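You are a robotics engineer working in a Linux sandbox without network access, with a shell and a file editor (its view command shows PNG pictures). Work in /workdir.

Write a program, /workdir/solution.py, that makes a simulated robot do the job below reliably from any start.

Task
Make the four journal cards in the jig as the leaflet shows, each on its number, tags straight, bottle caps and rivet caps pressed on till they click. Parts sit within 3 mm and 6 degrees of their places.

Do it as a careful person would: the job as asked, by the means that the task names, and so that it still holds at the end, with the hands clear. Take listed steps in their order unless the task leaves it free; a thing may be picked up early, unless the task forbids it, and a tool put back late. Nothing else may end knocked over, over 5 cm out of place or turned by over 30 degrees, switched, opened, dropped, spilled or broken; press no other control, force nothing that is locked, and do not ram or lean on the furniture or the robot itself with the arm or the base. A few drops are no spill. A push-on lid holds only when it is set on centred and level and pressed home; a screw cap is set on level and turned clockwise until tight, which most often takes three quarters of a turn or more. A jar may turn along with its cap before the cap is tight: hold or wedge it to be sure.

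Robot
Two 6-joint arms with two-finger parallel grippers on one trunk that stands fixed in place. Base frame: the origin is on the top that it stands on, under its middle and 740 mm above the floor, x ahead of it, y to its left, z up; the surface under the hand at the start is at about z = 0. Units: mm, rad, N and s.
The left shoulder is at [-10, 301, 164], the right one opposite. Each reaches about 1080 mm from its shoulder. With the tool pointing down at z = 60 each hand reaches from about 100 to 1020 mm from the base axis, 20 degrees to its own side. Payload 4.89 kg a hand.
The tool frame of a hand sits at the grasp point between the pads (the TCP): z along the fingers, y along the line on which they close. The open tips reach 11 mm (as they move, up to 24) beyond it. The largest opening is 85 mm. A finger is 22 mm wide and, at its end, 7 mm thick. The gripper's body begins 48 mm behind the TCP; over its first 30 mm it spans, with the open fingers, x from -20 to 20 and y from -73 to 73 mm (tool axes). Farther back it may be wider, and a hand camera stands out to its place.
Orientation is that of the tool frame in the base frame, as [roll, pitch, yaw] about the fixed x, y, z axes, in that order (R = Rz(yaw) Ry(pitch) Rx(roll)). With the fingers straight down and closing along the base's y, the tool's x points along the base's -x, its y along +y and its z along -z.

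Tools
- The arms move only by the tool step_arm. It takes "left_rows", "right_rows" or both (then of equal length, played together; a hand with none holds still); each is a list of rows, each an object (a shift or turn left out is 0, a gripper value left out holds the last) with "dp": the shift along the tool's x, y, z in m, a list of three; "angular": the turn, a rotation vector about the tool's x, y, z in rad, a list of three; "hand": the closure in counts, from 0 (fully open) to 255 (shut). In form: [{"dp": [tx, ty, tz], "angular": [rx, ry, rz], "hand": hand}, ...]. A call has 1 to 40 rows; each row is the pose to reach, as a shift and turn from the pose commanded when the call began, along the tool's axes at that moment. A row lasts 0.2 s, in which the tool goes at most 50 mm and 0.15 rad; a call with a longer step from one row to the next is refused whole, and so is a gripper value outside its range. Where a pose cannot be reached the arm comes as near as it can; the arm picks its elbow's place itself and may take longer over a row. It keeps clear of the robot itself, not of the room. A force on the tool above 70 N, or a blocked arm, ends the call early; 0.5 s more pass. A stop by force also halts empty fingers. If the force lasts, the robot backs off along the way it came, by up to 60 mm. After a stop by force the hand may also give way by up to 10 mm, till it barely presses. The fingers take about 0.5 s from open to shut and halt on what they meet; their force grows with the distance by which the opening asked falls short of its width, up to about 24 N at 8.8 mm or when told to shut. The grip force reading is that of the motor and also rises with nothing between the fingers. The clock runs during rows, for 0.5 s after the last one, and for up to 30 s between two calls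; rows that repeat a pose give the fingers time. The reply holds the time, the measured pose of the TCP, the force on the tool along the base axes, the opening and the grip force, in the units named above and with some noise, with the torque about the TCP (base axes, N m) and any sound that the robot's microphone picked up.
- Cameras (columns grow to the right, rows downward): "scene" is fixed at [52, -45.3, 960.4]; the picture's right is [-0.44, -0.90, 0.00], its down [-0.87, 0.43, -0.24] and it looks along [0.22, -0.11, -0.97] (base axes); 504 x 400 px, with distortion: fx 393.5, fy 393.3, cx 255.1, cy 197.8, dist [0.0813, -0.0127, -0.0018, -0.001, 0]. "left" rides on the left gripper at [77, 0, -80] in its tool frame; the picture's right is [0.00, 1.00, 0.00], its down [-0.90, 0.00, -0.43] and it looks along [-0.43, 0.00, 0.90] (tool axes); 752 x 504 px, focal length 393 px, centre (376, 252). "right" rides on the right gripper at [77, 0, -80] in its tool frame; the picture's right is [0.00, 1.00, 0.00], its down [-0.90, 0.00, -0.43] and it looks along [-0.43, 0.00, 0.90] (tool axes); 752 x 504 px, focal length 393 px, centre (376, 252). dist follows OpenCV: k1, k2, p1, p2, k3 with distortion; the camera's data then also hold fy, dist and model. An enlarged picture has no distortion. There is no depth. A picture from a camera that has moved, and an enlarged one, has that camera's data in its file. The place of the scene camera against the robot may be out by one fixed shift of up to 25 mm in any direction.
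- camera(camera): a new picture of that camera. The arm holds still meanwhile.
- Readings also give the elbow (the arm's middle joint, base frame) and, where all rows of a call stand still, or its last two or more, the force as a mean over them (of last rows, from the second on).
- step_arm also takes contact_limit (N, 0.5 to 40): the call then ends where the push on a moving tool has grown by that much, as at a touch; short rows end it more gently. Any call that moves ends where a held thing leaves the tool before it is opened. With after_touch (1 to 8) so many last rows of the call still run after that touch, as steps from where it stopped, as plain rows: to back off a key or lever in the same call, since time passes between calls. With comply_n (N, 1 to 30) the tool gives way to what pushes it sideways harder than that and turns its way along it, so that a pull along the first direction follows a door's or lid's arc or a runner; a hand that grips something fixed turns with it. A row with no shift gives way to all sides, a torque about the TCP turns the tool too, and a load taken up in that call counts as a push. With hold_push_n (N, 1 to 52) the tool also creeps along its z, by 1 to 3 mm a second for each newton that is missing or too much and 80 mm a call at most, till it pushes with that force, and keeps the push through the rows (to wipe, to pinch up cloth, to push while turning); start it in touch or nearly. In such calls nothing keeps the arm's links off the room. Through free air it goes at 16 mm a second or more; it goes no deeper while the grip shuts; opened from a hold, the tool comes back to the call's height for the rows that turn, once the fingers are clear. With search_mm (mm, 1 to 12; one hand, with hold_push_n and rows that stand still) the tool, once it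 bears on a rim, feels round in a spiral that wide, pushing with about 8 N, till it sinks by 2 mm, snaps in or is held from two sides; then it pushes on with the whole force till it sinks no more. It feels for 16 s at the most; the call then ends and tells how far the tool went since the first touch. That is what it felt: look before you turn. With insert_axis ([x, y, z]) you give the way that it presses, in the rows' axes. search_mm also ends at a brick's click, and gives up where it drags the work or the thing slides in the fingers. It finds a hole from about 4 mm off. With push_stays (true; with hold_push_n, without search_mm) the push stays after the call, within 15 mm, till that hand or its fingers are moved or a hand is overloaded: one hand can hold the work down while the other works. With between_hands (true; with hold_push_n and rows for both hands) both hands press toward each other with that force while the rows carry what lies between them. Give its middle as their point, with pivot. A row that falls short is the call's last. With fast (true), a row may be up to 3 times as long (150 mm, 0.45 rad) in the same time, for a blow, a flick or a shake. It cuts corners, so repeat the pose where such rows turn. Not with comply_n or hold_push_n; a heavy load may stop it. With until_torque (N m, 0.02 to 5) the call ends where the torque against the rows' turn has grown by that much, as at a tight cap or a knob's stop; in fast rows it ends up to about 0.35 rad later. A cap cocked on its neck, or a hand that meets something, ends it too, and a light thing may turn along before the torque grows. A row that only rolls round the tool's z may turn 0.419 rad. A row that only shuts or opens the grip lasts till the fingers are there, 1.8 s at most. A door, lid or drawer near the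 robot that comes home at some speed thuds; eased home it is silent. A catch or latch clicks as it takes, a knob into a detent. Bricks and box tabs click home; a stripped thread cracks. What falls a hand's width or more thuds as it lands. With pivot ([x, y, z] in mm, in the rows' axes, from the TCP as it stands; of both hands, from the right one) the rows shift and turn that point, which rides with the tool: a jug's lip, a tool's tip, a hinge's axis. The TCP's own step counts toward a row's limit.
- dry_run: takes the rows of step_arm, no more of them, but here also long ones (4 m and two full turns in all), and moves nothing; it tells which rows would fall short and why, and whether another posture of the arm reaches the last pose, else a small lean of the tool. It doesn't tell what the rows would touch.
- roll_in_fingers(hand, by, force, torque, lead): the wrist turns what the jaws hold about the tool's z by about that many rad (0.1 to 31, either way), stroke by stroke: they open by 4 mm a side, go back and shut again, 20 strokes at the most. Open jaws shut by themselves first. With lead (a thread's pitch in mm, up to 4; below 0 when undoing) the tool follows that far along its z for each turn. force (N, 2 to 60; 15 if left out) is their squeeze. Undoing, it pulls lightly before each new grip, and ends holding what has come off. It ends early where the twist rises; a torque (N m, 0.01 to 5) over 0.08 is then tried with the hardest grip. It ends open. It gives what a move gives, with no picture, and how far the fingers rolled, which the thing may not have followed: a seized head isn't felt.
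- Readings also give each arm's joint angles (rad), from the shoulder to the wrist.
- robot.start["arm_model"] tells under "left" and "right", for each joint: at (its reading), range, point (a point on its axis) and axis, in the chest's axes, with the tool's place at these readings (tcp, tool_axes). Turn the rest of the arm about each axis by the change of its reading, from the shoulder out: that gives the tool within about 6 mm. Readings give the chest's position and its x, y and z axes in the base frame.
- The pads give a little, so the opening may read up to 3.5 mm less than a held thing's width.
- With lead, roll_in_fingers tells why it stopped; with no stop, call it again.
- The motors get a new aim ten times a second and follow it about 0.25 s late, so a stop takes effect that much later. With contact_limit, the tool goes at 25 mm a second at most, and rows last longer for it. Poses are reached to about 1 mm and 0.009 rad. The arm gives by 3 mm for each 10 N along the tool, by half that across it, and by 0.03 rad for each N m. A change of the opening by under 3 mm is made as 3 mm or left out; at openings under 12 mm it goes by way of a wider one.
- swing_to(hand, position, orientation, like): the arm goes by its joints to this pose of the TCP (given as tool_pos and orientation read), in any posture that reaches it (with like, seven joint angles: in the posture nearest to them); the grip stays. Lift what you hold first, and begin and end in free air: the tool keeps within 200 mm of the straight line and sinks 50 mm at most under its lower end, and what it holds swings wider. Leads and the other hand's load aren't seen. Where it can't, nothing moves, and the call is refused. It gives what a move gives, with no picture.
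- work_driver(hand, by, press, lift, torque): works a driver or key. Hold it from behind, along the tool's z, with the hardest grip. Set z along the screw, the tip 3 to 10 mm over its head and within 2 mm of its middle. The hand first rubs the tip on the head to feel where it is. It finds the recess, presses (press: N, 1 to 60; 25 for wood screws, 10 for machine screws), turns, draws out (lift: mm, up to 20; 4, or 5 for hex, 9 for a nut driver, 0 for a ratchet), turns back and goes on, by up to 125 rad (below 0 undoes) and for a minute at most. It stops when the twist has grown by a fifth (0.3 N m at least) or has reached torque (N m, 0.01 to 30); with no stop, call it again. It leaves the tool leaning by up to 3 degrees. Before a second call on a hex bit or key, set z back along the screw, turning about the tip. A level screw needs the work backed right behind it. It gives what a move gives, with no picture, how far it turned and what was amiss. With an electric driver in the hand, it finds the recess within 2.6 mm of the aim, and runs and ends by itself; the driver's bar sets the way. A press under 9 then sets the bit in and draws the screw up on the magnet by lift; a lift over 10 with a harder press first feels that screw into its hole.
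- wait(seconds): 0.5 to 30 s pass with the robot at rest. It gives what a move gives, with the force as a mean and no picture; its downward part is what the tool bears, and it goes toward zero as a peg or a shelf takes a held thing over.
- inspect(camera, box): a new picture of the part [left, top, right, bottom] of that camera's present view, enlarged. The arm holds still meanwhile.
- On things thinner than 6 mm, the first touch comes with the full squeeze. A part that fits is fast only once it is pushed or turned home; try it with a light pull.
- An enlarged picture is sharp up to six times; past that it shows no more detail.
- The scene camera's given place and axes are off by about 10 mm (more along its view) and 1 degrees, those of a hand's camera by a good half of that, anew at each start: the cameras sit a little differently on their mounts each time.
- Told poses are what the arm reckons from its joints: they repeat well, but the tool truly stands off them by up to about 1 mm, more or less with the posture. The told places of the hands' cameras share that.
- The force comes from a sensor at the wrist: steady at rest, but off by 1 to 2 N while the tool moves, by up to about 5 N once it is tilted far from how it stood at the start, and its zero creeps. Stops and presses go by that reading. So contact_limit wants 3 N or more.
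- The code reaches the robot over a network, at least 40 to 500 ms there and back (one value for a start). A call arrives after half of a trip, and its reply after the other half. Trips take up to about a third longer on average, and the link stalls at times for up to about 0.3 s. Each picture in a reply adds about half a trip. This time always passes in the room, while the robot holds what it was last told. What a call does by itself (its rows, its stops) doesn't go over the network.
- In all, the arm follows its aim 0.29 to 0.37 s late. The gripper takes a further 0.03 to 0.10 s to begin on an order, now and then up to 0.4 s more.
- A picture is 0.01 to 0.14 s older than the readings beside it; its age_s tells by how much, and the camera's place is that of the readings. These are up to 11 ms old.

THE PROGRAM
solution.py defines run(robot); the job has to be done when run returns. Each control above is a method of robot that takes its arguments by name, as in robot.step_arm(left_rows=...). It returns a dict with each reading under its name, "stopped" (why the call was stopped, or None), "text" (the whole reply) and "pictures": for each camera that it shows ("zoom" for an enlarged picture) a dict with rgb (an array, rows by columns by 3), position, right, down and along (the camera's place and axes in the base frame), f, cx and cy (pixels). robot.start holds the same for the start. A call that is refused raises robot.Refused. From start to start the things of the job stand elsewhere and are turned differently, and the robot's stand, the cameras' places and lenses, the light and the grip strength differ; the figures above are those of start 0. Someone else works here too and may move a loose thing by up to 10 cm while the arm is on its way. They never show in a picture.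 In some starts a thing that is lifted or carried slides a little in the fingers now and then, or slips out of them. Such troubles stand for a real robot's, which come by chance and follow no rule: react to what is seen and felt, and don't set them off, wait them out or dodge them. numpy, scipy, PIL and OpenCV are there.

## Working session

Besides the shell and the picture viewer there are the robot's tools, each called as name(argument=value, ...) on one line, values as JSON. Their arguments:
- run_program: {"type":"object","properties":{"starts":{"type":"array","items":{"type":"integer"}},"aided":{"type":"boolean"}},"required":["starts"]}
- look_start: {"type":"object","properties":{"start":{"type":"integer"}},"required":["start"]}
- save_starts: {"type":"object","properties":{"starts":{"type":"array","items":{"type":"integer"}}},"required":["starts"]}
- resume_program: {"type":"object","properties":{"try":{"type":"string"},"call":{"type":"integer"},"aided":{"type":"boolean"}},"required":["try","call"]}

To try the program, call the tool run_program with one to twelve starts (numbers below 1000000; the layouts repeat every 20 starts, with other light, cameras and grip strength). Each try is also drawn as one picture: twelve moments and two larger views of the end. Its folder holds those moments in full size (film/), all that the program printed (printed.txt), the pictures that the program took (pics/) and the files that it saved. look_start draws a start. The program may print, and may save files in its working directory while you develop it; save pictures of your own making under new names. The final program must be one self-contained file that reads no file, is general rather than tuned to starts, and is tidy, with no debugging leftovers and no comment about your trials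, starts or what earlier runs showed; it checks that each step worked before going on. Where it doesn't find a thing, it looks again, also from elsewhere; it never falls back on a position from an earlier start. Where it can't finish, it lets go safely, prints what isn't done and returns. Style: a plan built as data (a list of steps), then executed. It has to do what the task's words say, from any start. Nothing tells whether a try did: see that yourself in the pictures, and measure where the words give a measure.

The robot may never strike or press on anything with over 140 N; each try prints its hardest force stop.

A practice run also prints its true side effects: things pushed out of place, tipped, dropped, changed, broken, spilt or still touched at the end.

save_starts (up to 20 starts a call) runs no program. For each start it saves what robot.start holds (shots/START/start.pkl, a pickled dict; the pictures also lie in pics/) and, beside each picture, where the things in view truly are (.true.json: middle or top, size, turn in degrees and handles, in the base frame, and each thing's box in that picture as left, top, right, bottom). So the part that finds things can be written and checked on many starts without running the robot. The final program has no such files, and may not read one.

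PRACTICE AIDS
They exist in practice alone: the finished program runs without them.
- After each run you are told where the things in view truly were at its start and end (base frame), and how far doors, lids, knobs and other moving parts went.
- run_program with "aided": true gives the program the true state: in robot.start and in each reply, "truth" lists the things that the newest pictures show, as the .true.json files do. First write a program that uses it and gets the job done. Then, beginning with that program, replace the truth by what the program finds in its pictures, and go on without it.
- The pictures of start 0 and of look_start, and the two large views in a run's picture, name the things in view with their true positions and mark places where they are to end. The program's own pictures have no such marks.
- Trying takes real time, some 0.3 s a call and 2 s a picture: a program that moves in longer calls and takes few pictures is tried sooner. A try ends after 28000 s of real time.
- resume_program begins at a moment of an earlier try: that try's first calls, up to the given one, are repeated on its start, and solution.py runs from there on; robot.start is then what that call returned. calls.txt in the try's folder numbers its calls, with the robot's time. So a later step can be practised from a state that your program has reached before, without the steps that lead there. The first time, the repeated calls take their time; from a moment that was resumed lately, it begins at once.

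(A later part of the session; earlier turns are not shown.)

```bash
cd /workdir && cat src/f_hand.py src/g_hold.py
```

```text
# ---------------------------------------------------------------- a hand

MARGINS = {'arm': 8, 'wrist': 8, 'body': 3, 'fingers': 0}
STIFFNESS = 3.0         # of the arm along the tool, in N/mm
ARM_GAP = 26.0          # that the robot keeps between a hand and an arm
SHUFFLES = np.random.default_rng(0).uniform(-1, 1, (90, 6)) * [12, 12, 12, 0.05, 0.05, 0.05]


def vantage(axes, point, distance, ahead, aside=0.0):
    """The tool pose whose camera sees a point from that far, at those angles to the tool's z."""
    ray = np.array([-np.tan(ahead), np.tan(aside), 1])
    return Pose(point - axes @ (distance * ray / np.linalg.norm(ray) + CAMERA_MOUNT.p), axes)


def line(start, end, step):
    distance, angle = start.apart(end)
    count = 1 + int(max(distance / step, angle / 0.1))
    return [start.toward(end, k / count) for k in range(1, count + 1)]


class Hand:
    """One arm with its gripper and camera."""

    def __init__(self, robot, side):
        self.robot, self.side = robot, side
        self.arm = Linkage(robot.start['arm_model'][side], robot.start['chest position'])
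        self.lens = robot.start['pictures'][side]
        self.home = Pose(self.arm.base + [140, -np.sign(self.arm.base[1]) * WRIST_SIDE, 396], pointing(0))
        self.correction, self.aligned = Pose(np.zeros(3)), False
        self.white = np.ones(3)
        self.load, self.hold = None, None
        self.heard = ''
        self.take_readings(robot.start)
        self.aim, self.trail = self.pose, []

    def take_readings(self, reply):
        self.pose = Pose(np.array(reply[f'{self.side}_tool_pos'], float),
                         Rotation.from_euler('xyz', reply[f'{self.side}_orientation']).as_matrix())
        self.angles = np.delete(np.array(reply[f'{self.side}_joint angles'], float), 2)
        self.force = np.array(reply[f'{self.side}_force'], float)
        self.gap = reply[f'{self.side}_finger_gap']
        self.heard += str(reply.get('heard', ''))

    # ---- moving

    def play(self, poses, gap=None, **limits):
        """Run through poses, one row each; tells why the robot stopped early, if it did."""
        for first in range(0, len(poses), 40):
            path = [self.aim] + poses[first:first + 40]
            steps = [self.aim.inverse() @ pose for pose in path[1:]]
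            rows = [{'dp': (step.p / 1000).tolist(), 'angular': rotvec(step.R).tolist()} for step in steps]
            if gap is not None:
                rows[0]['hand'] = int(np.clip(round(255 * (1 - gap / OPEN)), 0, 255))
            try:
                reply = self.robot.step_arm(**{f'{self.side}_rows': rows}, **limits)
            except self.robot.Refused as refusal:
                raise Trouble(f'a move was refused: {refusal}') from refusal
            self.take_readings(reply)
            self.aim = path[-1]
            if reply['stopped']:
                passed = [pose for one, two in zip(path, path[1:]) for pose in [one] + line(one, two, 0.3)]
                self.aim = min(passed, key=lambda pose: np.dot(pose.apart(self.pose), [1, 100]))
                return reply['stopped']
            if 'hold_push_n' in limits:
                self.aim = self.pose.shifted(self.pose.R[:, 2] * limits['hold_push_n'] / STIFFNESS)
        return None

    def follow(self, poses, gap=None):
        """Run through poses in free air and make sure that the hand got there."""
        stop = self.play(poses + poses[-1:], gap)
        distance, angle = self.pose.apart(poses[-1])
        self.check_grip()
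        if stop or distance > 1.6 or angle > 0.012:
            self.aim = self.pose
            if stop or distance > 15 or angle > 0.06:
                raise Trouble(f'the {self.side} arm did not get to its pose ({stop or "out of reach"})')
            self.play(line(self.aim, poses[-1], 20) + poses[-1:])

    def settle(self, target, tolerance=0.45):
        """Go straight to a pose and correct the aim till the hand is there."""
        self.follow(line(self.aim, target, 15))
        for _ in range(4):
            error = target.p - self.pose.p
            if np.hypot(error[0], error[1]) <= tolerance:
                return
            self.aim = self.aim.shifted(-0.7 * error)
            self.play([target, target])

    def feel(self, stops, limit, step=1.5):
        """Creep through poses; tells whether something was touched on the way."""
        poses = [pose for one, two in zip([self.aim] + stops, stops) for pose in line(one, two, step)]
        stop = self.play(poses, contact_limit=limit)
        self.check_grip()
        if not stop and self.pose.apart(stops[-1])[0] > limit / 2 + 1:
            self.aim = self.pose
            raise Trouble(f'the {self.side} arm does not reach down there')
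        return bool(stop)

    def rise(self):
        """Lift the fingers a little, if the arm lets them, and draw them back till they clear all the parts."""
        if self.aim.p[2] < HOVER - 3:
            start = self.aim.shifted(LIFT * UP)
            try:
                self.follow(line(self.aim, start, 5) + line(start, hovering(start), 14))
            except Trouble:
                self.check_grip()
                self.follow(line(self.aim, hovering(self.aim), 8))

    def grip(self, gap):
        self.play([self.aim] * 3, gap)

    @property
    def carried(self):
        """The pose of the part in the fingers."""
        return self.pose @ self.hold.tool.inverse()

    def check_grip(self):
        if self.load and self.gap < HANDLING[self.load.kind].width - 3:
            raise Dropped(f'the {self.load} is not in the fingers')

    # ---- planning

    def clearance(self, poses, gap, obstacles):
        """The least room, in each pose, round the fingers and round the rest of the arm."""
        result = np.full((2, len(poses)), -np.inf)
        angles = np.array([self.arm.joints(pose) for pose in poses])
        within = np.isfinite(angles[:, 0])
        if not within.any():
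            return result
        balls = self.arm.balls(angles[within], gap)
        room = {'joints': 200 * self.arm.slack(angles[within]) - 12}
        for name, margin in MARGINS.items():
            centres, radii = balls[name]
            distance = obstacles.distance(centres.reshape(-1, 3)).reshape(len(centres), -1)
            room[name] = (distance - radii).min(axis=1) - margin
        for one, two in itertools.product(('body', 'fingers'), ('column', 'arm')):
            between = np.linalg.norm(balls[one][0][:, :, None] - balls[two][0][:, None], axis=3)
            room[one, two] = (between - balls[one][1][:, None] - balls[two][1]).min(axis=(1, 2)) - ARM_GAP - 4
        result[:, within] = room.pop('fingers'), np.min(list(room.values()), axis=0)
        return result

    def effort(self, pose):
        """How far the joints have to turn to a pose."""
        return np.abs(self.arm.joints(pose) - self.angles).max()

    def bulk(self, pose, margin=0.0):
        """Centres and radii of balls over the whole arm with the tool in a pose."""
        balls = self.arm.balls(self.arm.joints(pose), self.gap).values()
        return np.vstack([centres[0] for centres, _ in balls]), np.concatenate([radii for _, radii in balls]) + margin

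    def leg(self, start, end, level):
        """Poses from one to another as the joints would go or, if level, swinging evenly round the base."""
        ends = np.array([self.arm.joints(start), self.arm.joints(end)])
        one, two = start.p - self.arm.base, end.p - self.arm.base
        sweep = wrap(np.arctan2(two[1], two[0]) - np.arctan2(one[1], one[0]))
        two = turn(-sweep) @ two
        count = 1 + int(np.abs(ends[1] - ends[0]).max() / 0.12)
        while True:
            shares = np.arange(1, count + 1) / count
            poses = self.arm.poses(ends[0] + shares[:, None] * (ends[1] - ends[0]))
            if level:
                poses = [Pose(self.arm.base + turn(t * sweep) @ (one + t * (two - one)), pose.R)
                         for t, pose in zip(shares, poses)]
            steps = np.max([a.apart(b) for a, b in zip([start] + poses, poses)], axis=0)
            excess = np.max(steps / [28 if self.load else 42, 0.13])
            if excess <= 1:
                return poses
            count = 1 + int(count * excess)

    def retreat(self, pose, gap, obstacles):
        """Small steps from a pose, each into more room, till there is enough or no more to be had."""
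        poses, room = [pose], self.clearance([pose], gap, obstacles).min()
        while room < 10:
            options = [poses[-1] @ nudge(twist) for twist in SHUFFLES]
            rooms = self.clearance(options, gap, obstacles).min(axis=0)
            if rooms.max() <= room + 0.3:
                break
            poses, room = poses + [options[rooms.argmax()]], rooms.max()
        return poses

    def route(self, goal, gap, obstacles):
        """Poses that lead to a goal clear of everything, or None."""
        if self.clearance([goal], gap, obstacles).min() < -9:
            return None
        leaving, arriving = (self.retreat(pose, gap, obstacles) for pose in (self.aim, goal))
        middle = self.link(leaving[-1], arriving[-1], gap, obstacles)
        return middle and leaving[1:] + middle + arriving[-2::-1]

    def link(self, start, goal, gap, obstacles):
        """Free poses from a start to a goal, by way of other stops if need be; or None."""
        stops = [start, goal, self.home]
        for pose in stops[:2]:
            inward = at_height(self.arm.base - pose.p, 0)
            ways = -pose.R[:, 2], UP, inward / np.linalg.norm(inward), [1, 0, 0], [0, -np.sign(pose.p[1]), 0]
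            stops += [pose.shifted(np.multiply(way, length)) for way in ways for length in (70, 180)]
            stops += [Pose(np.array([350, 0.8 * pose.p[1] + y, z]), pointing(other.yaw + np.pi))
                      for other in stops[:2] for y in (0, 0.3 * self.arm.base[1]) for z in (130, 320)]
        stops += self.trail
        room = self.clearance(stops, gap, obstacles).min(axis=0)
        needed = min(8, *(room[:2] - 1))
        if not np.isfinite(needed):
            return None
        stops = [stop for stop, free in zip(stops, room >= needed) if free]
        angles = np.array([self.arm.joints(stop) for stop in stops])
        lengths, legs = 1 + cdist(angles, angles), {}
        while True:
            before = dijkstra(lengths, indices=1, return_predecessors=True)[1]
            poses, at = [], 0
            if before[at] < 0:
                return None
            while at != 1:
                hop = at, before[at]
                if hop not in legs:
                    tries = (self.leg(stops[hop[0]], stops[hop[1]], level) for level in (True, False))
                    legs[hop] = next((leg for leg in tries if self.clearance(leg, gap, obstacles).min() >= needed), None)
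                if not legs[hop]:
                    lengths[hop] = lengths[hop[::-1]] = np.inf
                    break
                poses, at = poses + poses[-1:] + legs[hop], hop[1]
            else:
                return poses

    # ---- looking

    def hidden(self, pose, points, solids):
        """The share of the points that the arm or these solids hide from the camera."""
        shares = np.linspace(0.03, 0.6, 12)[:, None, None]
        rays = (points + shares * (pose @ CAMERA_MOUNT.p - points)).reshape(-1, 3)
        return (Obstacles(solids, self.bulk(pose)).distance(rays).reshape(len(shares), -1) < 0).any(axis=0).mean()

    def blockers(self, pose):
        """The parts of the gripper that are in front of the camera."""
        tip, half = tip_reach(self.gap), self.gap / 2
        boxes = [block((-21, -76, tip - 110), (21, 76, tip - 62))]
        for side in (-1, 1):
            for inner, outer, width, back, front in ((0, 14, 13, 40, -2), (-1, 24, 15, 52, 30), (-1, 45, 19, 64, 46)):
                low, high = sorted((side * (half + inner), side * (half + outer)))
                boxes.append(block((-width, low, tip - back), (width, high, tip - front)))
        return [Solid(pose @ box.pose, box.size) for box in boxes]

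    def shoot(self, points=None):
        """A picture enlarged to take in these points, or the whole view."""
        size = np.array(self.lens['rgb'].shape[1::-1], float)
        middle, half = size / 2, size / 2
        if points is not None:
            local = (self.pose @ CAMERA_MOUNT @ self.correction).inverse() @ points
            pixels = self.lens['f'] * local[:, :2] / np.maximum(local[:, 2:], 1) + [self.lens['cx'], self.lens['cy']]
            low, high = np.clip(pixels.min(axis=0), 0, size), np.clip(pixels.max(axis=0), 0, size)
            half = size / 2 * np.clip(((high - low) / size).max(), 1 / 6, 1)
            middle = np.clip((low + high) / 2, half, size - half)
        box = [int(round(v)) for v in (*(middle - half), *(middle + half))]
        picture = self.robot.inspect(camera=self.side, box=box)['pictures']['zoom']
        load = [Solid(self.carried @ Pose(-2 * UP), np.add(self.load.kind.size, 4))] if self.load else []
        return Shot(picture, self, self.blockers(self.pose), load)


# ---------------------------------------------------------------- ways to hold a part

@dataclass
class Handling:
    """How a kind of part is held and fitted; heights count from its foot."""
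    width: float            # between the pads
    play: float             # by how much more they open to come down over it
    squeeze: float          # by how much less they are told to open when they hold it
    headings: tuple         # of the hand against the part, in degrees
    pitch: int              # the step, in degrees, by which the part may be spun
    span: float             # half the length along which the pads have to bear
    bearing: tuple          # the heights at which they can bear
    depths: tuple           # to which the fingertips may go, the best first
    lying: float            # the foot's height where the part is laid out
    stand: tuple            # the size of what it lies on there
    lead: float             # how far above its seat it first meets the posts or guides
    engaged: float          # how far above its seat it is safe to let go
    loose: float = 0.0      # how far above its seat it rests till it is pressed on
    middle: float = 0.0     # where along its x it is held
    room: float = 0.0       # for the fingertips below its seat

    @property
    def spins(self):
        return [spun(angle * DEG) for angle in range(0, 360, self.pitch)]


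HANDLING = {
    CARD: Handling(56, 12, 4.5, (0, 180), 360, 5, (2.5,), (-3.5, -6, 0), 17, (72, 42), 5, 3.5, room=7),
    DAISY: Handling(36.9, 10, 4.5, (15,), 30, 4.9, (2.5,), (-2.6, -4, -6, 0), 17, (16, 16), 8, 5.5),
    CAP: Handling(29, 10, 4.5, (0,), 30, 0, (2.2,), (-1.8, -4, 0), 15, (16, 16), 5, 3.8, 1.3),
    TAG: Handling(18, 10, 4.5, (0, 180), 360, 3, (2.5,), (-2.6, -4, -6, 0), 17, (26, 8), 8, 5.5, middle=-6),
    RIVET: Handling(13, 8, 8, (0,), 10, 0, (0, 2, 4, 6.5), (0,), 4, (), 5, 3.8, 1.9)}
LEANS = np.array([0, 6, 12, 18, 24, 30, 37, 45, 53, 60]) * DEG
RIGHTING_TILT = 22 * DEG
TILT_COST = 20.0        # of leaving a part tilted by one radian
LIFT, HOVER = 9.0, 82.0


@dataclass(eq=False)
class Hold:
    tool: Pose              # in the part's frame
    before: float           # the part's tilt where it is picked up
    after: float            # and where it is set down
    grounded: bool          # whether the fingertips go down to the surface that it lies on
    cost: float
    spin: float = 0.0       # of the tool round the part's axis, from the plane in which the part tips


def hovering(tool):
    """The pose, straight back from this one, in which the fingers clear all the parts."""
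    return tool.shifted(tool.R[:, 2] * min(0, tool.p[2] - HOVER) / -tool.R[2, 2])


def tips_below(tool, width, level):
    """How far the fingertips reach below a level."""
    return level - (tool @ [[side * PAD_WIDTH / 2, 0, tip_reach(width)] for side in (-1, 1)])[:, 2].min()


def purchase(way, tool):
    """How far from their edges the pads bear on a part."""
    points = tool.inverse() @ [[(x, 0, z) for x in (-way.span, way.span)] for z in way.bearing]
    inside = np.minimum(tip_reach(way.width) - points[..., 2], (PAD_WIDTH / 2 - np.abs(points[..., 0])) / 1.5)
    return inside.min(axis=1).max()


def shifts_of(kind, before, after, lean, depth):
    """The holds that differ only in where along the pads' ends the part sits."""
    way, holds = HANDLING[kind], []
    for shift in np.arange(-14.0, 15):
        axes = pointing(0, -lean if before else lean)
        tool = Pose([shift, 0, 0] - tip_reach(way.width) * axes[:, 2], axes)
        tool = kind.stance(before).inverse() @ tool.shifted(tips_below(tool, way.width, depth) * UP)
        grip, down = purchase(way, tool), kind.stance(after) @ tool
        drop = max(0, tips_below(down, way.width, 0)) if after != before else 0
        steepest = max(lean, np.pi - down.tilt)
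        if grip > 0.4 and drop < 5 and steepest < LEANS[-1] + 0.01:
            cost = steepest / DEG / 6 + 1.5 * max(0, 3.5 - grip) ** 2 - 0.05 * grip + 0.02 * abs(shift) + 0.3 * drop ** 2
            holds.append(Hold(tool, before, after, depth == 0, cost + TILT_COST * after))
    return holds


def holds_of(kind):
    """The ways to hold a part, the best first; those that tip it toward upright come before those that do not."""
    way, holds = HANDLING[kind], []
    for before, lean, (rank, depth) in itertools.product(kind.tilts, LEANS, enumerate(way.depths)):
        for after in {before, min(before, np.pi / 2), min(before, RIGHTING_TILT)}:
            shifts = shifts_of(kind, before, after, lean, depth)
            if shifts:
                best = min(range(len(shifts)), key=lambda k: shifts[k].cost)
                for hold, heading, mirror in itertools.product(
                        shifts[best::-2] if kind is RIVET and not before else [shifts[best]], way.headings, (0, np.pi)):
                    holds.append(replace(hold, tool=Pose.flat(way.middle, 0, 0, heading * DEG) @ hold.tool @ spun(mirror),
                                         cost=hold.cost + (8 if rank and hold.grounded else 1.5 * rank)))
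    return sorted(holds, key=lambda hold: hold.cost)


HOLDS = {kind: holds_of(kind) for kind in HANDLING}
```

```bash
cd /workdir && cat src/h_cell.py
```

```text
# ---------------------------------------------------------------- the workplace

TABLE = block((-400, -2000, -200), (1500, 2000, 0))
MAST = [block((-50, -32, 0), (48, 32, 135)), Solid(Pose(np.array([-6.0, 0, 0]), rot([0, -0.1, 0])), (88, 88, 1000), True),
        block((-130, -100, 900), (105, 40, 1100))]
WORK = block((-400, -2000, -200), (1500, 2000, 46))
CLUTTER_HEIGHT = 125.0
WALL_GAP = 3.5          # between the table's edge and the wall
TILE = np.array([105.0, 130.0])
SIDE_STEPS = [(-62, 0, -25), (-35, 60, -25), (-35, -60, -25), (0, 70, -20), (0, -70, -20), (40, 0, -30), (0, 0, -110)]
CALIBRATION_VIEWS = [(120, 300, 20), (60, 220, -20), (0, 300, 20), (0, 300, -20),      # heading, distance, aside
                     (-60, 220, 20), (-120, 300, -20), (-180, 220, 0)]


def corners(centre, half):
    return centre + np.array(list(itertools.product(*((-h, h) for h in np.broadcast_to(half, 2)), (0, 15))))


def frame(thing, pose=None):
    """Points that take in a thing with some room round it."""
    return (pose or thing.pose) @ corners(0, np.array(thing.kind.size[:2]) / 2 + 12)


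class Cell:
    """The two hands and what is known of the things round them."""

    def __init__(self, robot):
        self.hands = [Hand(robot, 'right'), Hand(robot, 'left')]
        self.active = self.hands[0]
        self.tall = [*MAST, block((150, -2000, 0), (1500, 2000, CLUTTER_HEIGHT))]
        self.low = [TABLE]
        self.pockets = {}
        self.loose = []
        self.placed = {}
        self.stands = []
        self.tiles = []
        self.viewpoints = []
        self.phantoms = []

    # ---- getting about

    def solids(self, without=None):
        things = [*self.pockets.values(), *self.loose, *self.placed.values()]
        return self.low + [solid for thing in things if thing is not without for solid in solids_of(thing)]

    def near(self, point, reach, without=None):
        return [solid for solid in self.solids(without)
                if np.hypot(*(solid.pose.p - point)[:2]) < reach + np.hypot(*solid.size[:2]) / 2]

    def cover(self, thing):
        """The solids that may hide a thing's edges."""
        return [solid for solid in self.near(thing.pose.p, thing.kind.radius + 15, thing)
                if solid.pose.p[2] + solid.size[2] > thing.pose.p[2] + 2.5]

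    def obstacles(self, hand, solids=(WORK,), parked=True, margin=ARM_GAP):
        """What a hand has to avoid: the tall things, the other arm and these solids."""
        other, = (one for one in self.hands if one is not hand)
        return Obstacles([*self.tall, *solids], other.bulk(other.home if parked else other.pose, margin))

    def fly(self, hand, goal, gap=None):
        hand.rise()
        route = hand.route(goal, hand.gap if gap is None else gap, self.obstacles(hand, parked=False))
        if route is None:
            raise Trouble(f'the {hand.side} arm has no free way')
        hand.trail = [hand.aim] + route[2::4]
        hand.follow(route, gap)

    def park(self, hand):
        if hand.aim.apart(hand.home)[0] > 5:
            self.fly(hand, hand.home)

    def travel(self, hand, goal, gap=None):
        if hand is not self.active:
            self.park(self.active)
            self.active = hand
        self.fly(hand, goal, gap)

    def vantages(self, hand, point, distance, wanted_aside=0):
        """Free poses from which a hand's camera faces a point, each with its cost and heading."""
        options = [(abs(lean + 8) / 20 + abs(aside - wanted_aside) / 15, heading,
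                    vantage(pointing(heading * DEG, lean * DEG), point, distance, 17 * DEG, aside * DEG))
                   for heading in range(0, 360, 30) for lean in (0, -15, 15, 30) for aside in (0, -20, 20)]
        room = hand.clearance([pose for *_, pose in options], OPEN, self.obstacles(hand, margin=50)).min(axis=0)
        return [(cost + max(0, 50 - free) / 25, *rest) for (cost, *rest), free in zip(options, room) if free > 12]

    def look(self, point, half, distance):
        """A shot of the surroundings of a point, from a place that has not been used for it yet."""
        used = [eye for target, eye in self.viewpoints if np.linalg.norm(target - point) < 30]
        samples = np.vstack([corners(point, half * share)[::2] for share in (0.2, 0.6)])
        options = []
        for hand in self.hands:
            for cost, heading, pose in self.vantages(hand, point, distance) if hand.aligned else ():
                repeats = sum(max(0, 1 - 2 * np.linalg.norm(pose @ CAMERA_MOUNT.p - eye) / distance) for eye in used)
                cost += 6 * hand.hidden(pose, samples, self.tall) + 5 * repeats + 0.5 * (heading % 180 != 0)
                options.append((cost + 0.2 * hand.effort(pose) + (hand is not self.active), hand, pose))
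        if not options:
            raise Trouble('there is no free view')
        _, hand, pose = min(options, key=lambda option: option[0])
        self.viewpoints.append((point, pose @ CAMERA_MOUNT.p))
        self.travel(hand, pose, OPEN)
        shot = hand.shoot(corners(point, half))
        shot.blockers += self.tall
        return shot

    # ---- the first survey

    def survey(self):
        for hand in self.hands:
            hand.follow([hand.aim])
            self.park(hand)
        overview, jig = self.overview()
        self.find_walls(overview, jig)
        for hand in self.hands:
            self.align(hand, jig, overview)
        if not self.pockets:
            raise Trouble('the pockets of the jig cannot be made out')
        self.find_back_wall()
        self.scan()
        self.find_boards(overview)

    def overview(self):
        for hand, heading in itertools.product(self.hands, (0, 25, -25)):
            self.travel(hand, Pose(hand.home.p + [70, 0, 0], pointing(heading * DEG)), OPEN)
            shot = hand.shoot()
            pose = find_jig(shot)
            if pose is not None:
                return shot, Thing(POCKETS, pose)
        raise Trouble('the jig is nowhere to be seen')

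    def find_walls(self, shot, jig):
        """Set out the side wall, the leaning leaflet with the wall behind it, and the clutter on the left."""
        x, y, _ = jig.pose.p
        wall, _ = find_border(shot, Pose.flat(400, y - 420, 0, -np.pi / 2), (220, 0), 500, False)
        side = Solid(wall @ Pose.flat(200 + WALL_GAP, 0, 0), (400, 3000, 1500))
        shot.blockers.append(side)
        edge, _ = find_border(shot, Pose.flat(x + 200, y, 0), (100, 150), LEAFLET_WIDTH, True)
        shot.blockers.pop()
        slope = Pose(np.zeros(3), rot([0, -LEAFLET_SLOPE, 0]))
        leaflet = Solid(edge @ slope @ Pose.flat(LEAFLET_LENGTH / 2, 0, -10), (LEAFLET_LENGTH, LEAFLET_WIDTH + 4, 10))
        back = edge.p[0] + LEAFLET_LENGTH * np.cos(LEAFLET_SLOPE)
        self.tall = [*MAST, side, leaflet, block((back, -2000, 0), (1500, 2000, 1500)),
                     block((150, y + 400, 0), (back, 2000, CLUTTER_HEIGHT)),
                     block((edge.p[0] - 40, y + 410, 0), (back, 2000, 280))]
        xs = np.arange(x - 165, back - TILE[0] / 2, 2 * TILE[0])
        ys = np.linspace(wall.p[1] + TILE[1] - 10, y + 400 - TILE[1], 1 + int((y + 400 - wall.p[1]) / TILE[1] / 2))
        self.tiles = [np.array([min(u, edge.p[0] - 50) if abs(v - edge.p[1]) < 200 else u, v, 0])
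                      for k, v in enumerate(ys) for u in xs[::(-1) ** k]]

    def find_back_wall(self):
        """Move the wall behind the leaflet back to where the table ends, if that shows beside the leaflet."""
        side, _, back = self.tall[len(MAST):][:3]
        guess = Pose.flat(back.pose.p[0] - back.size[0] / 2 + 20, side.pose.p[1] + side.size[0] / 2 + 41, 0)
        self.tiles.append(guess.p - [110, -40, 0])
        with suppress(Trouble):
            shot = self.look(guess.p - [45, 0, 0], 90, 430)
            shot.blockers.remove(back)
            end, contrast = find_border(shot, guess, (50, 0), 56, False)
            if contrast > 0.5:
                back.pose = back.pose.shifted([end.p[0] - guess.p[0] + 16, 0, 0])

    def align(self, hand, jig, overview):
        """Calibrate a hand's camera on the empty jig; the first hand also reads the pockets' numbers."""
        shots, seen = [], Thing(POCKETS, jig.pose)
        for first in (0, 30):
            for heading, distance, aside in CALIBRATION_VIEWS:
                options = [(cost + abs(wrap(other - heading - first, 360)) / 20, pose)
                           for cost, other, pose in self.vantages(hand, jig.top, distance, aside)]
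                with suppress(Trouble, ValueError):
                    self.travel(hand, min(options, key=lambda option: option[0])[1], OPEN)
                    shots.append(hand.shoot(corners(jig.top, (70, 95))))
            hand.aligned = min(align_camera(hand, shots, seen) for _ in range(3)) < 0.35
            if hand.aligned:
                break
        if not hand.aligned:
            return
        pockets = [Thing(POCKET, seen.pose @ Pose.flat(*place, 0)) for place in POCKET_PLACES]
        hand.white = np.median(np.vstack([tint(shot, pocket, 16) for shot in shots for pocket in pockets]), axis=0)
        if not self.pockets:
            jig.pose = seen.pose
            for pocket in pockets:
                read_number(max(shots, key=lambda shot: read_number(shot, pocket, *POCKET_DIGIT)), pocket, *POCKET_DIGIT)
                self.pockets[pocket.label] = pocket
            self.low += solids_of(Thing(PLATE, jig.pose.shifted(-PLATE.height * UP)))
        if hand is overview.hand:
            self.find_walls(overview, jig)

    def scan(self):
        """Look over the whole table for the parts as they are laid out."""
        shots = []
        for tile in self.tiles:
            with suppress(Trouble):
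                shots.append((tile, self.look(tile, TILE + 50, 430)))
        for (kind, way), (tile, shot) in itertools.product(HANDLING.items(), shots):
            for part in spot(shot, kind, at_height(tile, way.lying), TILE + 5):
                part.rough = not way.stand
                if self.note(part, shot) and way.stand:
                    self.stands.append((kind, part.pose))
                    self.low.append(Solid(Pose(at_height(part.pose.p, 0), part.pose.R), (*way.stand, way.lying), kind.round))

    def find_boards(self, shot):
        for board, kinds in ((REST, (CARD, TAG)), (BOARD, (DAISY, CAP))):
            parts = [part for part in self.loose if part.kind in kinds]
            if parts:
                centre = at_height(np.mean([part.pose.p for part in parts], axis=0), 0)
                thing = Thing(board, seek(shot, board, centre, 50, 2.5, np.arange(-104, -75) * DEG)[0][0])
                fit(thing, [shot], LEVEL, 4)
                self.low += solids_of(thing)
                for part in parts:
                    part.pose = part.pose if part.kind.period else Pose(part.pose.p, thing.pose.R)

    # ---- keeping track of the parts

    def note(self, part, shot):
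        """Add a part to the loose ones unless what the shot shows there is a thing already known."""
        ray = (part.middle - shot.pose.p) / np.linalg.norm(part.middle - shot.pose.p)
        for other in [*self.loose, *self.placed.values()]:
            aside = np.linalg.norm(np.cross(other.middle - shot.pose.p, ray))
            if other.kind is part.kind and aside < 0.7 * part.kind.size[1]:
                return False
            if other.kind is CAP and part.kind is RIVET and aside < CAP.radius:
                return False
        self.loose = [other for other in self.loose if part.label is None or str(other) != str(part)] + [part]
        return True

    def ground(self, part, shot):
        """Slide a part along the line of sight to the first known thing that it could be lying on."""
        ray = part.pose.p - shot.pose.p
        feet = part.pose.p + np.outer(np.arange(26, -1, -1) - part.pose.p[2], ray / ray[2])
        solids = Obstacles(self.near(part.pose.p, 60), (shot.pose.p[None], 0))
        part.pose = Pose(feet[np.argmax(solids.distance(feet) < 0.5)], part.pose.R)

    def search(self, kind, label, origin):
        """Look for a missing part: first round the place where it was last, then all over the table."""
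        origin = at_height(origin, 0)
        tiles = sorted(self.tiles, key=lambda tile: np.linalg.norm(tile - origin))
        views = [(origin, 55, 240), (origin, 115, 380), (origin, 70, 280)] + [(tile, TILE + 5, 430) for tile in tiles]
        for thorough, (point, reach, distance) in itertools.product((False, True), views):
            try:
                shot = self.look(point, reach + kind.radius, distance)
            except Trouble:
                continue
            ways = [(z, False) for z in (2, 12, 22)] + [(z, True) for z in (8, 20) if distance < 300 and kind is not RIVET]
            for part in (part for z, leaning in ways for part in spot(shot, kind, at_height(point, z), reach, leaning)):
                self.ground(part, shot)
                doubtful = any(np.hypot(*(part.pose.p - place)[:2]) < 8 for place in self.phantoms)
                if part.label == label and (thorough or not doubtful) and self.note(part, shot):
                    part.rough = True
                    return part
        raise Missing(f'a {kind.name} cannot be found')

    def examine(self, part):
        """Look at a part from two sides to see how it lies; tells whether it is there."""
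        self.viewpoints = []
        return self.locate(part, [self.look(part.middle, part.kind.radius + 22, 240) for _ in range(2)])

    def view_twice(self, hand, thing, tool, gap=None):
        """Shots of a thing: from off to one side of a tool pose, if there is room, and then hovering over it."""
        hover = hovering(tool)
        sides = [hovering(hover @ Pose(np.array(offset, float))) for offset in SIDE_STEPS]
        room = hand.clearance(sides, gap or hand.gap, self.obstacles(hand)).min(axis=0)
        shots = []
        for pose in [sides[np.argmax(np.minimum(room, 8))]] * int(room.max() > 0) + [hover]:
            self.travel(hand, pose, gap)
            shots.append(hand.shoot(np.vstack([frame(thing), frame(hand.load, hand.carried)])
                                    if hand.load and pose is hover else frame(thing)))
        return shots

    def pin_down(self, thing, shots):
        """Fit a level thing from several starts, since its edges may run close to others; gives the share found."""
        start, trials = thing.pose, []
        for offset in ((0, 0), (1.2, 1.2), (1.2, -1.2), (-1.2, 1.2), (-1.2, -1.2)):
            thing.pose = start @ Pose.flat(*offset, 0)
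            trials.append((fit(thing, shots, LEVEL, 1 if any(offset) else 3, self.cover(thing)), thing.pose))
        share, thing.pose = max(trials, key=lambda trial: trial[0])
        return share

    def capped(self, part):
        """Whether a tag's eyelet, by which it is known, is under a rivet cap."""
        return any(kind is RIVET and self.placed.get((TAG, number)) is part for kind, number in self.placed)

    def locate(self, part, shots):
        """Fit a part to shots, at whatever height and tilt it lies; tells whether it is there.

        Level poses on the known surfaces come first, and free ones have to fit clearly better.
        """
        kind, cover, foot = part.kind, self.cover(part), part.middle[2] - part.kind.height / 2
        resting = [[spun(yaw) @ kind.stance(tilt)] for tilt in kind.tilts
                   for yaw in np.arange(0, 360, 30 if 0 < tilt < np.pi else 360) * DEG]
        surfaces = {round(solid.pose.p[2] + solid.size[2], 1) for solid in self.near(part.middle, 12, part)}
        trials = [(z, resting, LEVEL) for z in sorted(surfaces, key=lambda z: abs(z - foot))]
        trials += [(z, *free) for z in (foot, 6, 16, 28) for free in ((resting, UPRIGHT), (resting[:1] + LEANINGS, LOOSE))]
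        share, best = 0, part
        for z, groups, slack in trials:
            if share > (0.85 if slack is LEVEL else 0.66):
                break
            cell = (1.2 if kind is CARD else 0.6) * (1.4 if slack is LOOSE else 1)
            for stances, shot in itertools.product(groups, shots):
                (start, _), = seek(shot, kind, at_height(part.middle, z), 14, cell, stances=stances)
                trial = Thing(kind, start, part.label)
                if slack is not LEVEL and fit(trial, [shot], slack, 3.5, cover) < 0.4:
                    continue
                merit = fit(trial, shots, slack, 2.5, cover, 0.5) - 0.12 * (slack is not LEVEL)
                if merit > share and trial.middle[2] > kind.height / 2 - 1:
                    if self.capped(part) or any(recognise(one, trial) for one in shots[::-1]):
                        share, best = merit, trial
        if share < 0.42:
            return False
        twist = part.pose.R.T @ best.pose.R
        if not kind.period and abs(np.cos(best.pose.tilt)) > 0.5:
            best.pose = best.pose @ spun(np.arctan2(twist[0, 1] - twist[1, 0], twist[0, 0] + twist[1, 1]))
        part.pose, part.label, part.rough = best.pose, best.label, False
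        return True
```

```bash
cd /workdir && cat src/hh_plan.py
```

```text
# ---------------------------------------------------------------- choosing hand and hold

AWKWARD = 14.0      # the cost of a grasp from which on dragging the part clear is considered


@dataclass
class Place:
    """Somewhere to set a part down."""
    pose: Pose
    cost: float = 0.0
    room: float = 0.0       # for the fingertips below it
    loose: float = 0.0      # how far above it the part comes to rest
    drop: float = 7.0       # from how high the part may be let go


@dataclass
class Grasp:
    cost: float
    hand: Hand = None
    hold: Hold = None
    goal: Pose = None       # the part's pose in the frame of its seat; None if it is laid down on the way
    haul: np.ndarray = None     # if it is not lifted: the way along which the shut fingertips drag it


class Planner:
    """Finds the ways in which the arms can get at the parts."""

    def __init__(self, cell):
        self.cell = cell
        self.tried = []
        self.blocked = []

    def strain(self, hand, tools, gaps, without):
        """The cost of working in each of these poses; infinite where the arm does not fit."""
        obstacles = self.cell.obstacles(hand, self.cell.near(tools[0].p, 260, without))
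        room = np.full((2, len(tools)), np.inf)
        for gap, lift, share in [(gap, 2, 0) for gap in gaps] + [(gaps[0], LIFT, share) for share in (0, 0.35, 0.9)]:
            open_yet = np.flatnonzero((room[0] > 1) & (room[1] > -4))
            if len(open_yet):
                poses = [tools[k].shifted(lift * UP + share * (hovering(tools[k]).p - tools[k].p)) for k in open_yet]
                room[:, open_yet] = np.minimum(room[:, open_yet], hand.clearance(poses, gap, obstacles))
        fingers, rest = room
        cost = 3 * np.maximum(0, 2 - fingers) + np.maximum(0, 24 - rest) / 8 + 2 * np.maximum(0, -rest)
        return np.where((fingers > 1) & (rest > -4), cost + (hand is not self.cell.active) / 2, np.inf)

    def setting(self, hand, part, hold, place):
        """The tool poses that set a held part down at a place, one for each spin, and their costs."""
        way = HANDLING[part.kind]
        down = part.kind.stance(hold.after) @ spun(-hold.spin) @ hold.tool
        lift = max(place.loose, tips_below(down, way.width, -place.room))
        tools = [place.pose @ spin @ down.shifted(lift * UP) for spin in way.spins]
        costs = self.strain(hand, tools, (way.width + RELEASE,), part) + (np.inf if lift > place.drop else place.cost)
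        if np.pi / 2 <= hold.after < np.pi:
            costs = costs + np.roll(costs, len(costs) // 2)
        return tools, costs

    def best(self, part, places, limit, direct):
        """The cheapest grasp, under a limit, that gets a part to one of these places."""
        way, best = HANDLING[part.kind], Grasp(limit)
        spins, weight = way.spins, 2 if direct else 1
        resting = min(part.kind.tilts, key=lambda tilt: abs(tilt - part.pose.tilt))
        for hold in HOLDS[part.kind]:
            if weight * hold.cost + min(place.cost for place in places) >= best.cost:
                break
            if hold.before != resting or direct and resting:
                continue
            picks = [part.pose @ spin @ hold.tool for spin in spins]
            repeats = np.array([sum(np.dot(tool.apart(other), [1, 30]) < 12 for other in self.tried) for tool in picks])
            for hand in (hand for hand in self.cell.hands if hand.aligned):
                picking = weight * hold.cost + 1.5 * repeats + self.strain(hand, picks, (way.width + way.play, way.width), part)
                for place in places:
                    if picking.min() + place.cost >= best.cost:
                        break
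                    puts, putting = self.setting(hand, part, hold, place)
                    first, last = (np.nan_to_num([hand.arm.joints(tool)[5] for tool in tools]) for tools in (picks, puts))
                    costs = ((picking + 0.1 * np.abs(first - hand.angles[5]))[:, None] + putting
                             + 0.1 * np.abs(first[:, None] - last) - 0.5 * np.eye(len(spins)))
                    i, j = np.unravel_index(costs.argmin(), costs.shape)
                    if costs[i, j] < best.cost:
                        best = Grasp(costs[i, j], hand, replace(hold, tool=spins[i] @ hold.tool, spin=spins[i].yaw),
                                     spins[j] @ spins[i].inverse() if direct else None)
        return best

    def direct(self, part, seat, limit):
        way = HANDLING[part.kind]
        return self.best(part, [Place(seat, 0, way.room, way.loose, way.engaged - 1.2)], limit, True)

    def spots(self, part, seat):
        """Free places from which a part could go on to its seat, the best first."""
        cell, kind = self.cell, part.kind
        spots = [Place(pose @ spun(angle), room=7) for other, pose in cell.stands if other is kind
                 for angle in ((0,) if kind.round else (0, np.pi))]
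        grid = [Pose.flat(x, seat.p[1] + y, 0, -np.pi / 2) for x in range(150, 490, 20) for y in range(-240, 300, 30)]
        others = Obstacles([*cell.tall, *cell.solids(part)[1:]], (np.array([hand.arm.base for hand in cell.hands]), 170))
        room = others.distance(np.array([pose.p + 4 * UP for pose in grid])) - kind.radius
        for pose in sorted(itertools.compress(grid, room > 22), key=lambda pose: np.linalg.norm(pose.p - seat.p)):
            if all(np.linalg.norm(pose.p - spot.pose.p) > 90 for spot in spots if not spot.room):
                spots.append(Place(pose))
        taken = [(thing.pose.p, thing.kind.radius) for thing in cell.loose if thing is not part]
        taken += [(point, 0) for point in self.blocked]
        spots = [spot for spot in spots
                 if all(np.hypot(*(spot.pose.p - point)[:2]) > min(radius, 25) + min(kind.radius, 25) + 5 for point, radius in taken)]
        for spot in spots:
            spot.cost = self.direct(Thing(kind, spot.pose), seat, 6 if kind is RIVET else 30).cost
        return sorted(spots, key=lambda spot: spot.cost)

    def outlets(self, part):
        """The ways along which a part can slide to where it lies flat and is easy to get at, with their costs."""
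        cell, rim = self.cell, part.pose @ part.kind.rims[:, ::4, :3].reshape(-1, 3)
        foot = at_height(part.middle, rim[:, 2].min())
        solids, bases = cell.near(foot, 200, part), (np.array([hand.arm.base for hand in cell.hands]), 170)
        below = [solid for solid in solids if solid.pose.p[2] + solid.size[2] < foot[2] + 2] or [TABLE]
        floor, others = Obstacles(below, bases), Obstacles([*cell.tall, *(s for s in solids if s not in below)], bases)
        axes = [pointing(heading * DEG, lean * DEG) for heading in range(0, 360, 45) for lean in (0, 12, 24)]
        outlets = []
        for angle, length in itertools.product(range(0, 360, 20), (30, 60, 90, 120)):
            way = turn(angle * DEG) @ [length, 0, 0]
            room = np.array([others.distance(rim + share * way).min() for share in np.linspace(0, 1, length // 5)])
            if room.min() > min(3, room[0] - 0.5):
                shadow = (rim + way) * [1, 1, 0] + foot[2] * UP
                overhang = floor.distance(shadow) > 2
                askew = overhang.any() != overhang.all() or others.distance(shadow + UP).min() < 3
                tips = foot + way + 3 * UP
                tools = [Pose(tips - tip_reach(0) * R[:, 2] + PAD_WIDTH / 2 * abs(R[2, 0]) * UP, R) for R in axes]
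                width = HANDLING[part.kind].width
                cost = min(self.strain(hand, tools, (width + 8,), part).min() for hand in cell.hands if hand.aligned)
                outlets.append((min(cost, 12) + length / 40 + 6 * askew + 4 * overhang.any(), way))
        return sorted(outlets, key=lambda outlet: outlet[0])[:12]

    def touches(self, hand, part):
        """Steep poses with room round them in which the lowest edge of a hand's shut fingertips is on top of a part."""
        highest = (part.pose @ part.kind.rims[..., :3])[..., 2].max()
        top = at_height(part.middle, min(highest, part.middle[2] + part.kind.height / 2 / abs(np.cos(part.pose.tilt))))
        tips = np.array(list(itertools.product((-11, 11), (-PAD_THICKNESS, PAD_THICKNESS), [tip_reach(0)])))
        obstacles = self.cell.obstacles(hand, self.cell.near(top, 260, part) + solids_of(part)[1:])
        dice = np.random.default_rng(len(self.tried))
        angles = dice.uniform([-np.pi, 0, -np.pi], [np.pi, LEANS[-1], np.pi], (1200, 3))
        for spread in (0.2, 0.1, 0.05, 0.0):
            tools = []
            angles[:, 1] = np.clip(angles[:, 1], 0, LEANS[-1])
            for heading, lean, roll in angles:
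                axes = pointing(heading, lean) @ turn(roll)
                weights = np.exp(-tips @ axes[2] / 1.5)
                tools.append(Pose(top - axes @ np.average(tips, axis=0, weights=weights), axes))
            fingers, rest = hand.clearance([tool.shifted(2 * UP) for tool in tools], 0, obstacles)
            order = np.argsort(5 * angles[:, 1] - np.minimum(np.minimum(8 * fingers, rest), 25))[:30]
            angles = np.repeat(angles[order], 10, axis=0) + dice.normal(0, spread, (300, 3))
        return [tools[k] for k in order]

    def haul(self, part):
        """The grasp in which the shut fingertips press on a part in a nook and drag it out."""
        best, outlets = Grasp(np.inf), self.outlets(part)
        for hand in (hand for hand in self.cell.hands if hand.aligned and outlets):
            touches = self.touches(hand, part)
            for cost, way in outlets:
                tools = [tool.shifted(-1.5 * way / np.linalg.norm(way)) for tool in touches]
                costs = cost + np.max([self.strain(hand, [tool.shifted(share * way) for tool in tools], (0,), part)
                                       for share in (0, 0.3, 0.6, 1)], axis=0)
                if costs.min() < best.cost:
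                    hold = Hold(part.pose.inverse() @ tools[costs.argmin()], part.pose.tilt, part.pose.tilt, False, 0)
                    best = Grasp(costs.min(), hand, hold, haul=way)
        return best

    def choose(self, part, seat):
        """The grasp that takes a part to its seat or, if that is awkward, to a spot on the way."""
        penalty = 5 if part.kind is RIVET else 12
        grasp = self.direct(part, seat, penalty + 6)
        if grasp.hand is None:
            spots = self.spots(part, seat)
            relay = self.best(part, spots, np.inf, False) if spots else Grasp(np.inf)
            awkwardness = relay.cost - TILT_COST * part.pose.tilt
            if awkwardness > AWKWARD:
                haul = self.haul(part)
                relay = haul if haul.cost + AWKWARD / 2 < awkwardness else relay
            grasp = self.direct(part, seat, relay.cost + penalty) if relay.haul is None else relay
            grasp = grasp if grasp.hand else relay
        if grasp.hand is None:
            part.rough, part.put_off = True, part.put_off + 1
            raise Trouble(f'neither hand can get at the {part}')
        return grasp

    def landing(self, hand, seat):
        """The tool pose in which the held part is best laid down."""
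        options = [option for spot in self.spots(hand.load, seat)
                   for option in zip(*self.setting(hand, hand.load, hand.hold, spot)) if np.isfinite(option[1])]
        if not options:
            raise Trouble(f'there is no free spot for the {hand.load}')
        return min(options, key=lambda option: option[1] + 0.3 * hand.effort(option[0]))[0]

    def presser(self, part, seat):
        """The hand and the pose in which its shut fingertips rest on a cap that is home."""
        options = []
        for hand, lean in itertools.product(self.cell.hands, (0, 6, -6, 12, -12)):
            axes = [pointing(heading * DEG, lean * DEG) for heading in range(0, 360, 15)]
            tools = [Pose(seat @ [0, 0, part.kind.height] - tip_reach(0) * R[:, 2], R) for R in axes]
            options += [(cost + abs(lean) + 0.3 * hand.effort(tool), hand, tool)
                        for cost, tool in zip(self.strain(hand, tools, (0,), part), tools) if np.isfinite(cost)]
        if not options:
            raise Trouble(f'neither hand can press the {part}')
        return min(options, key=lambda option: option[0])[1:]
```

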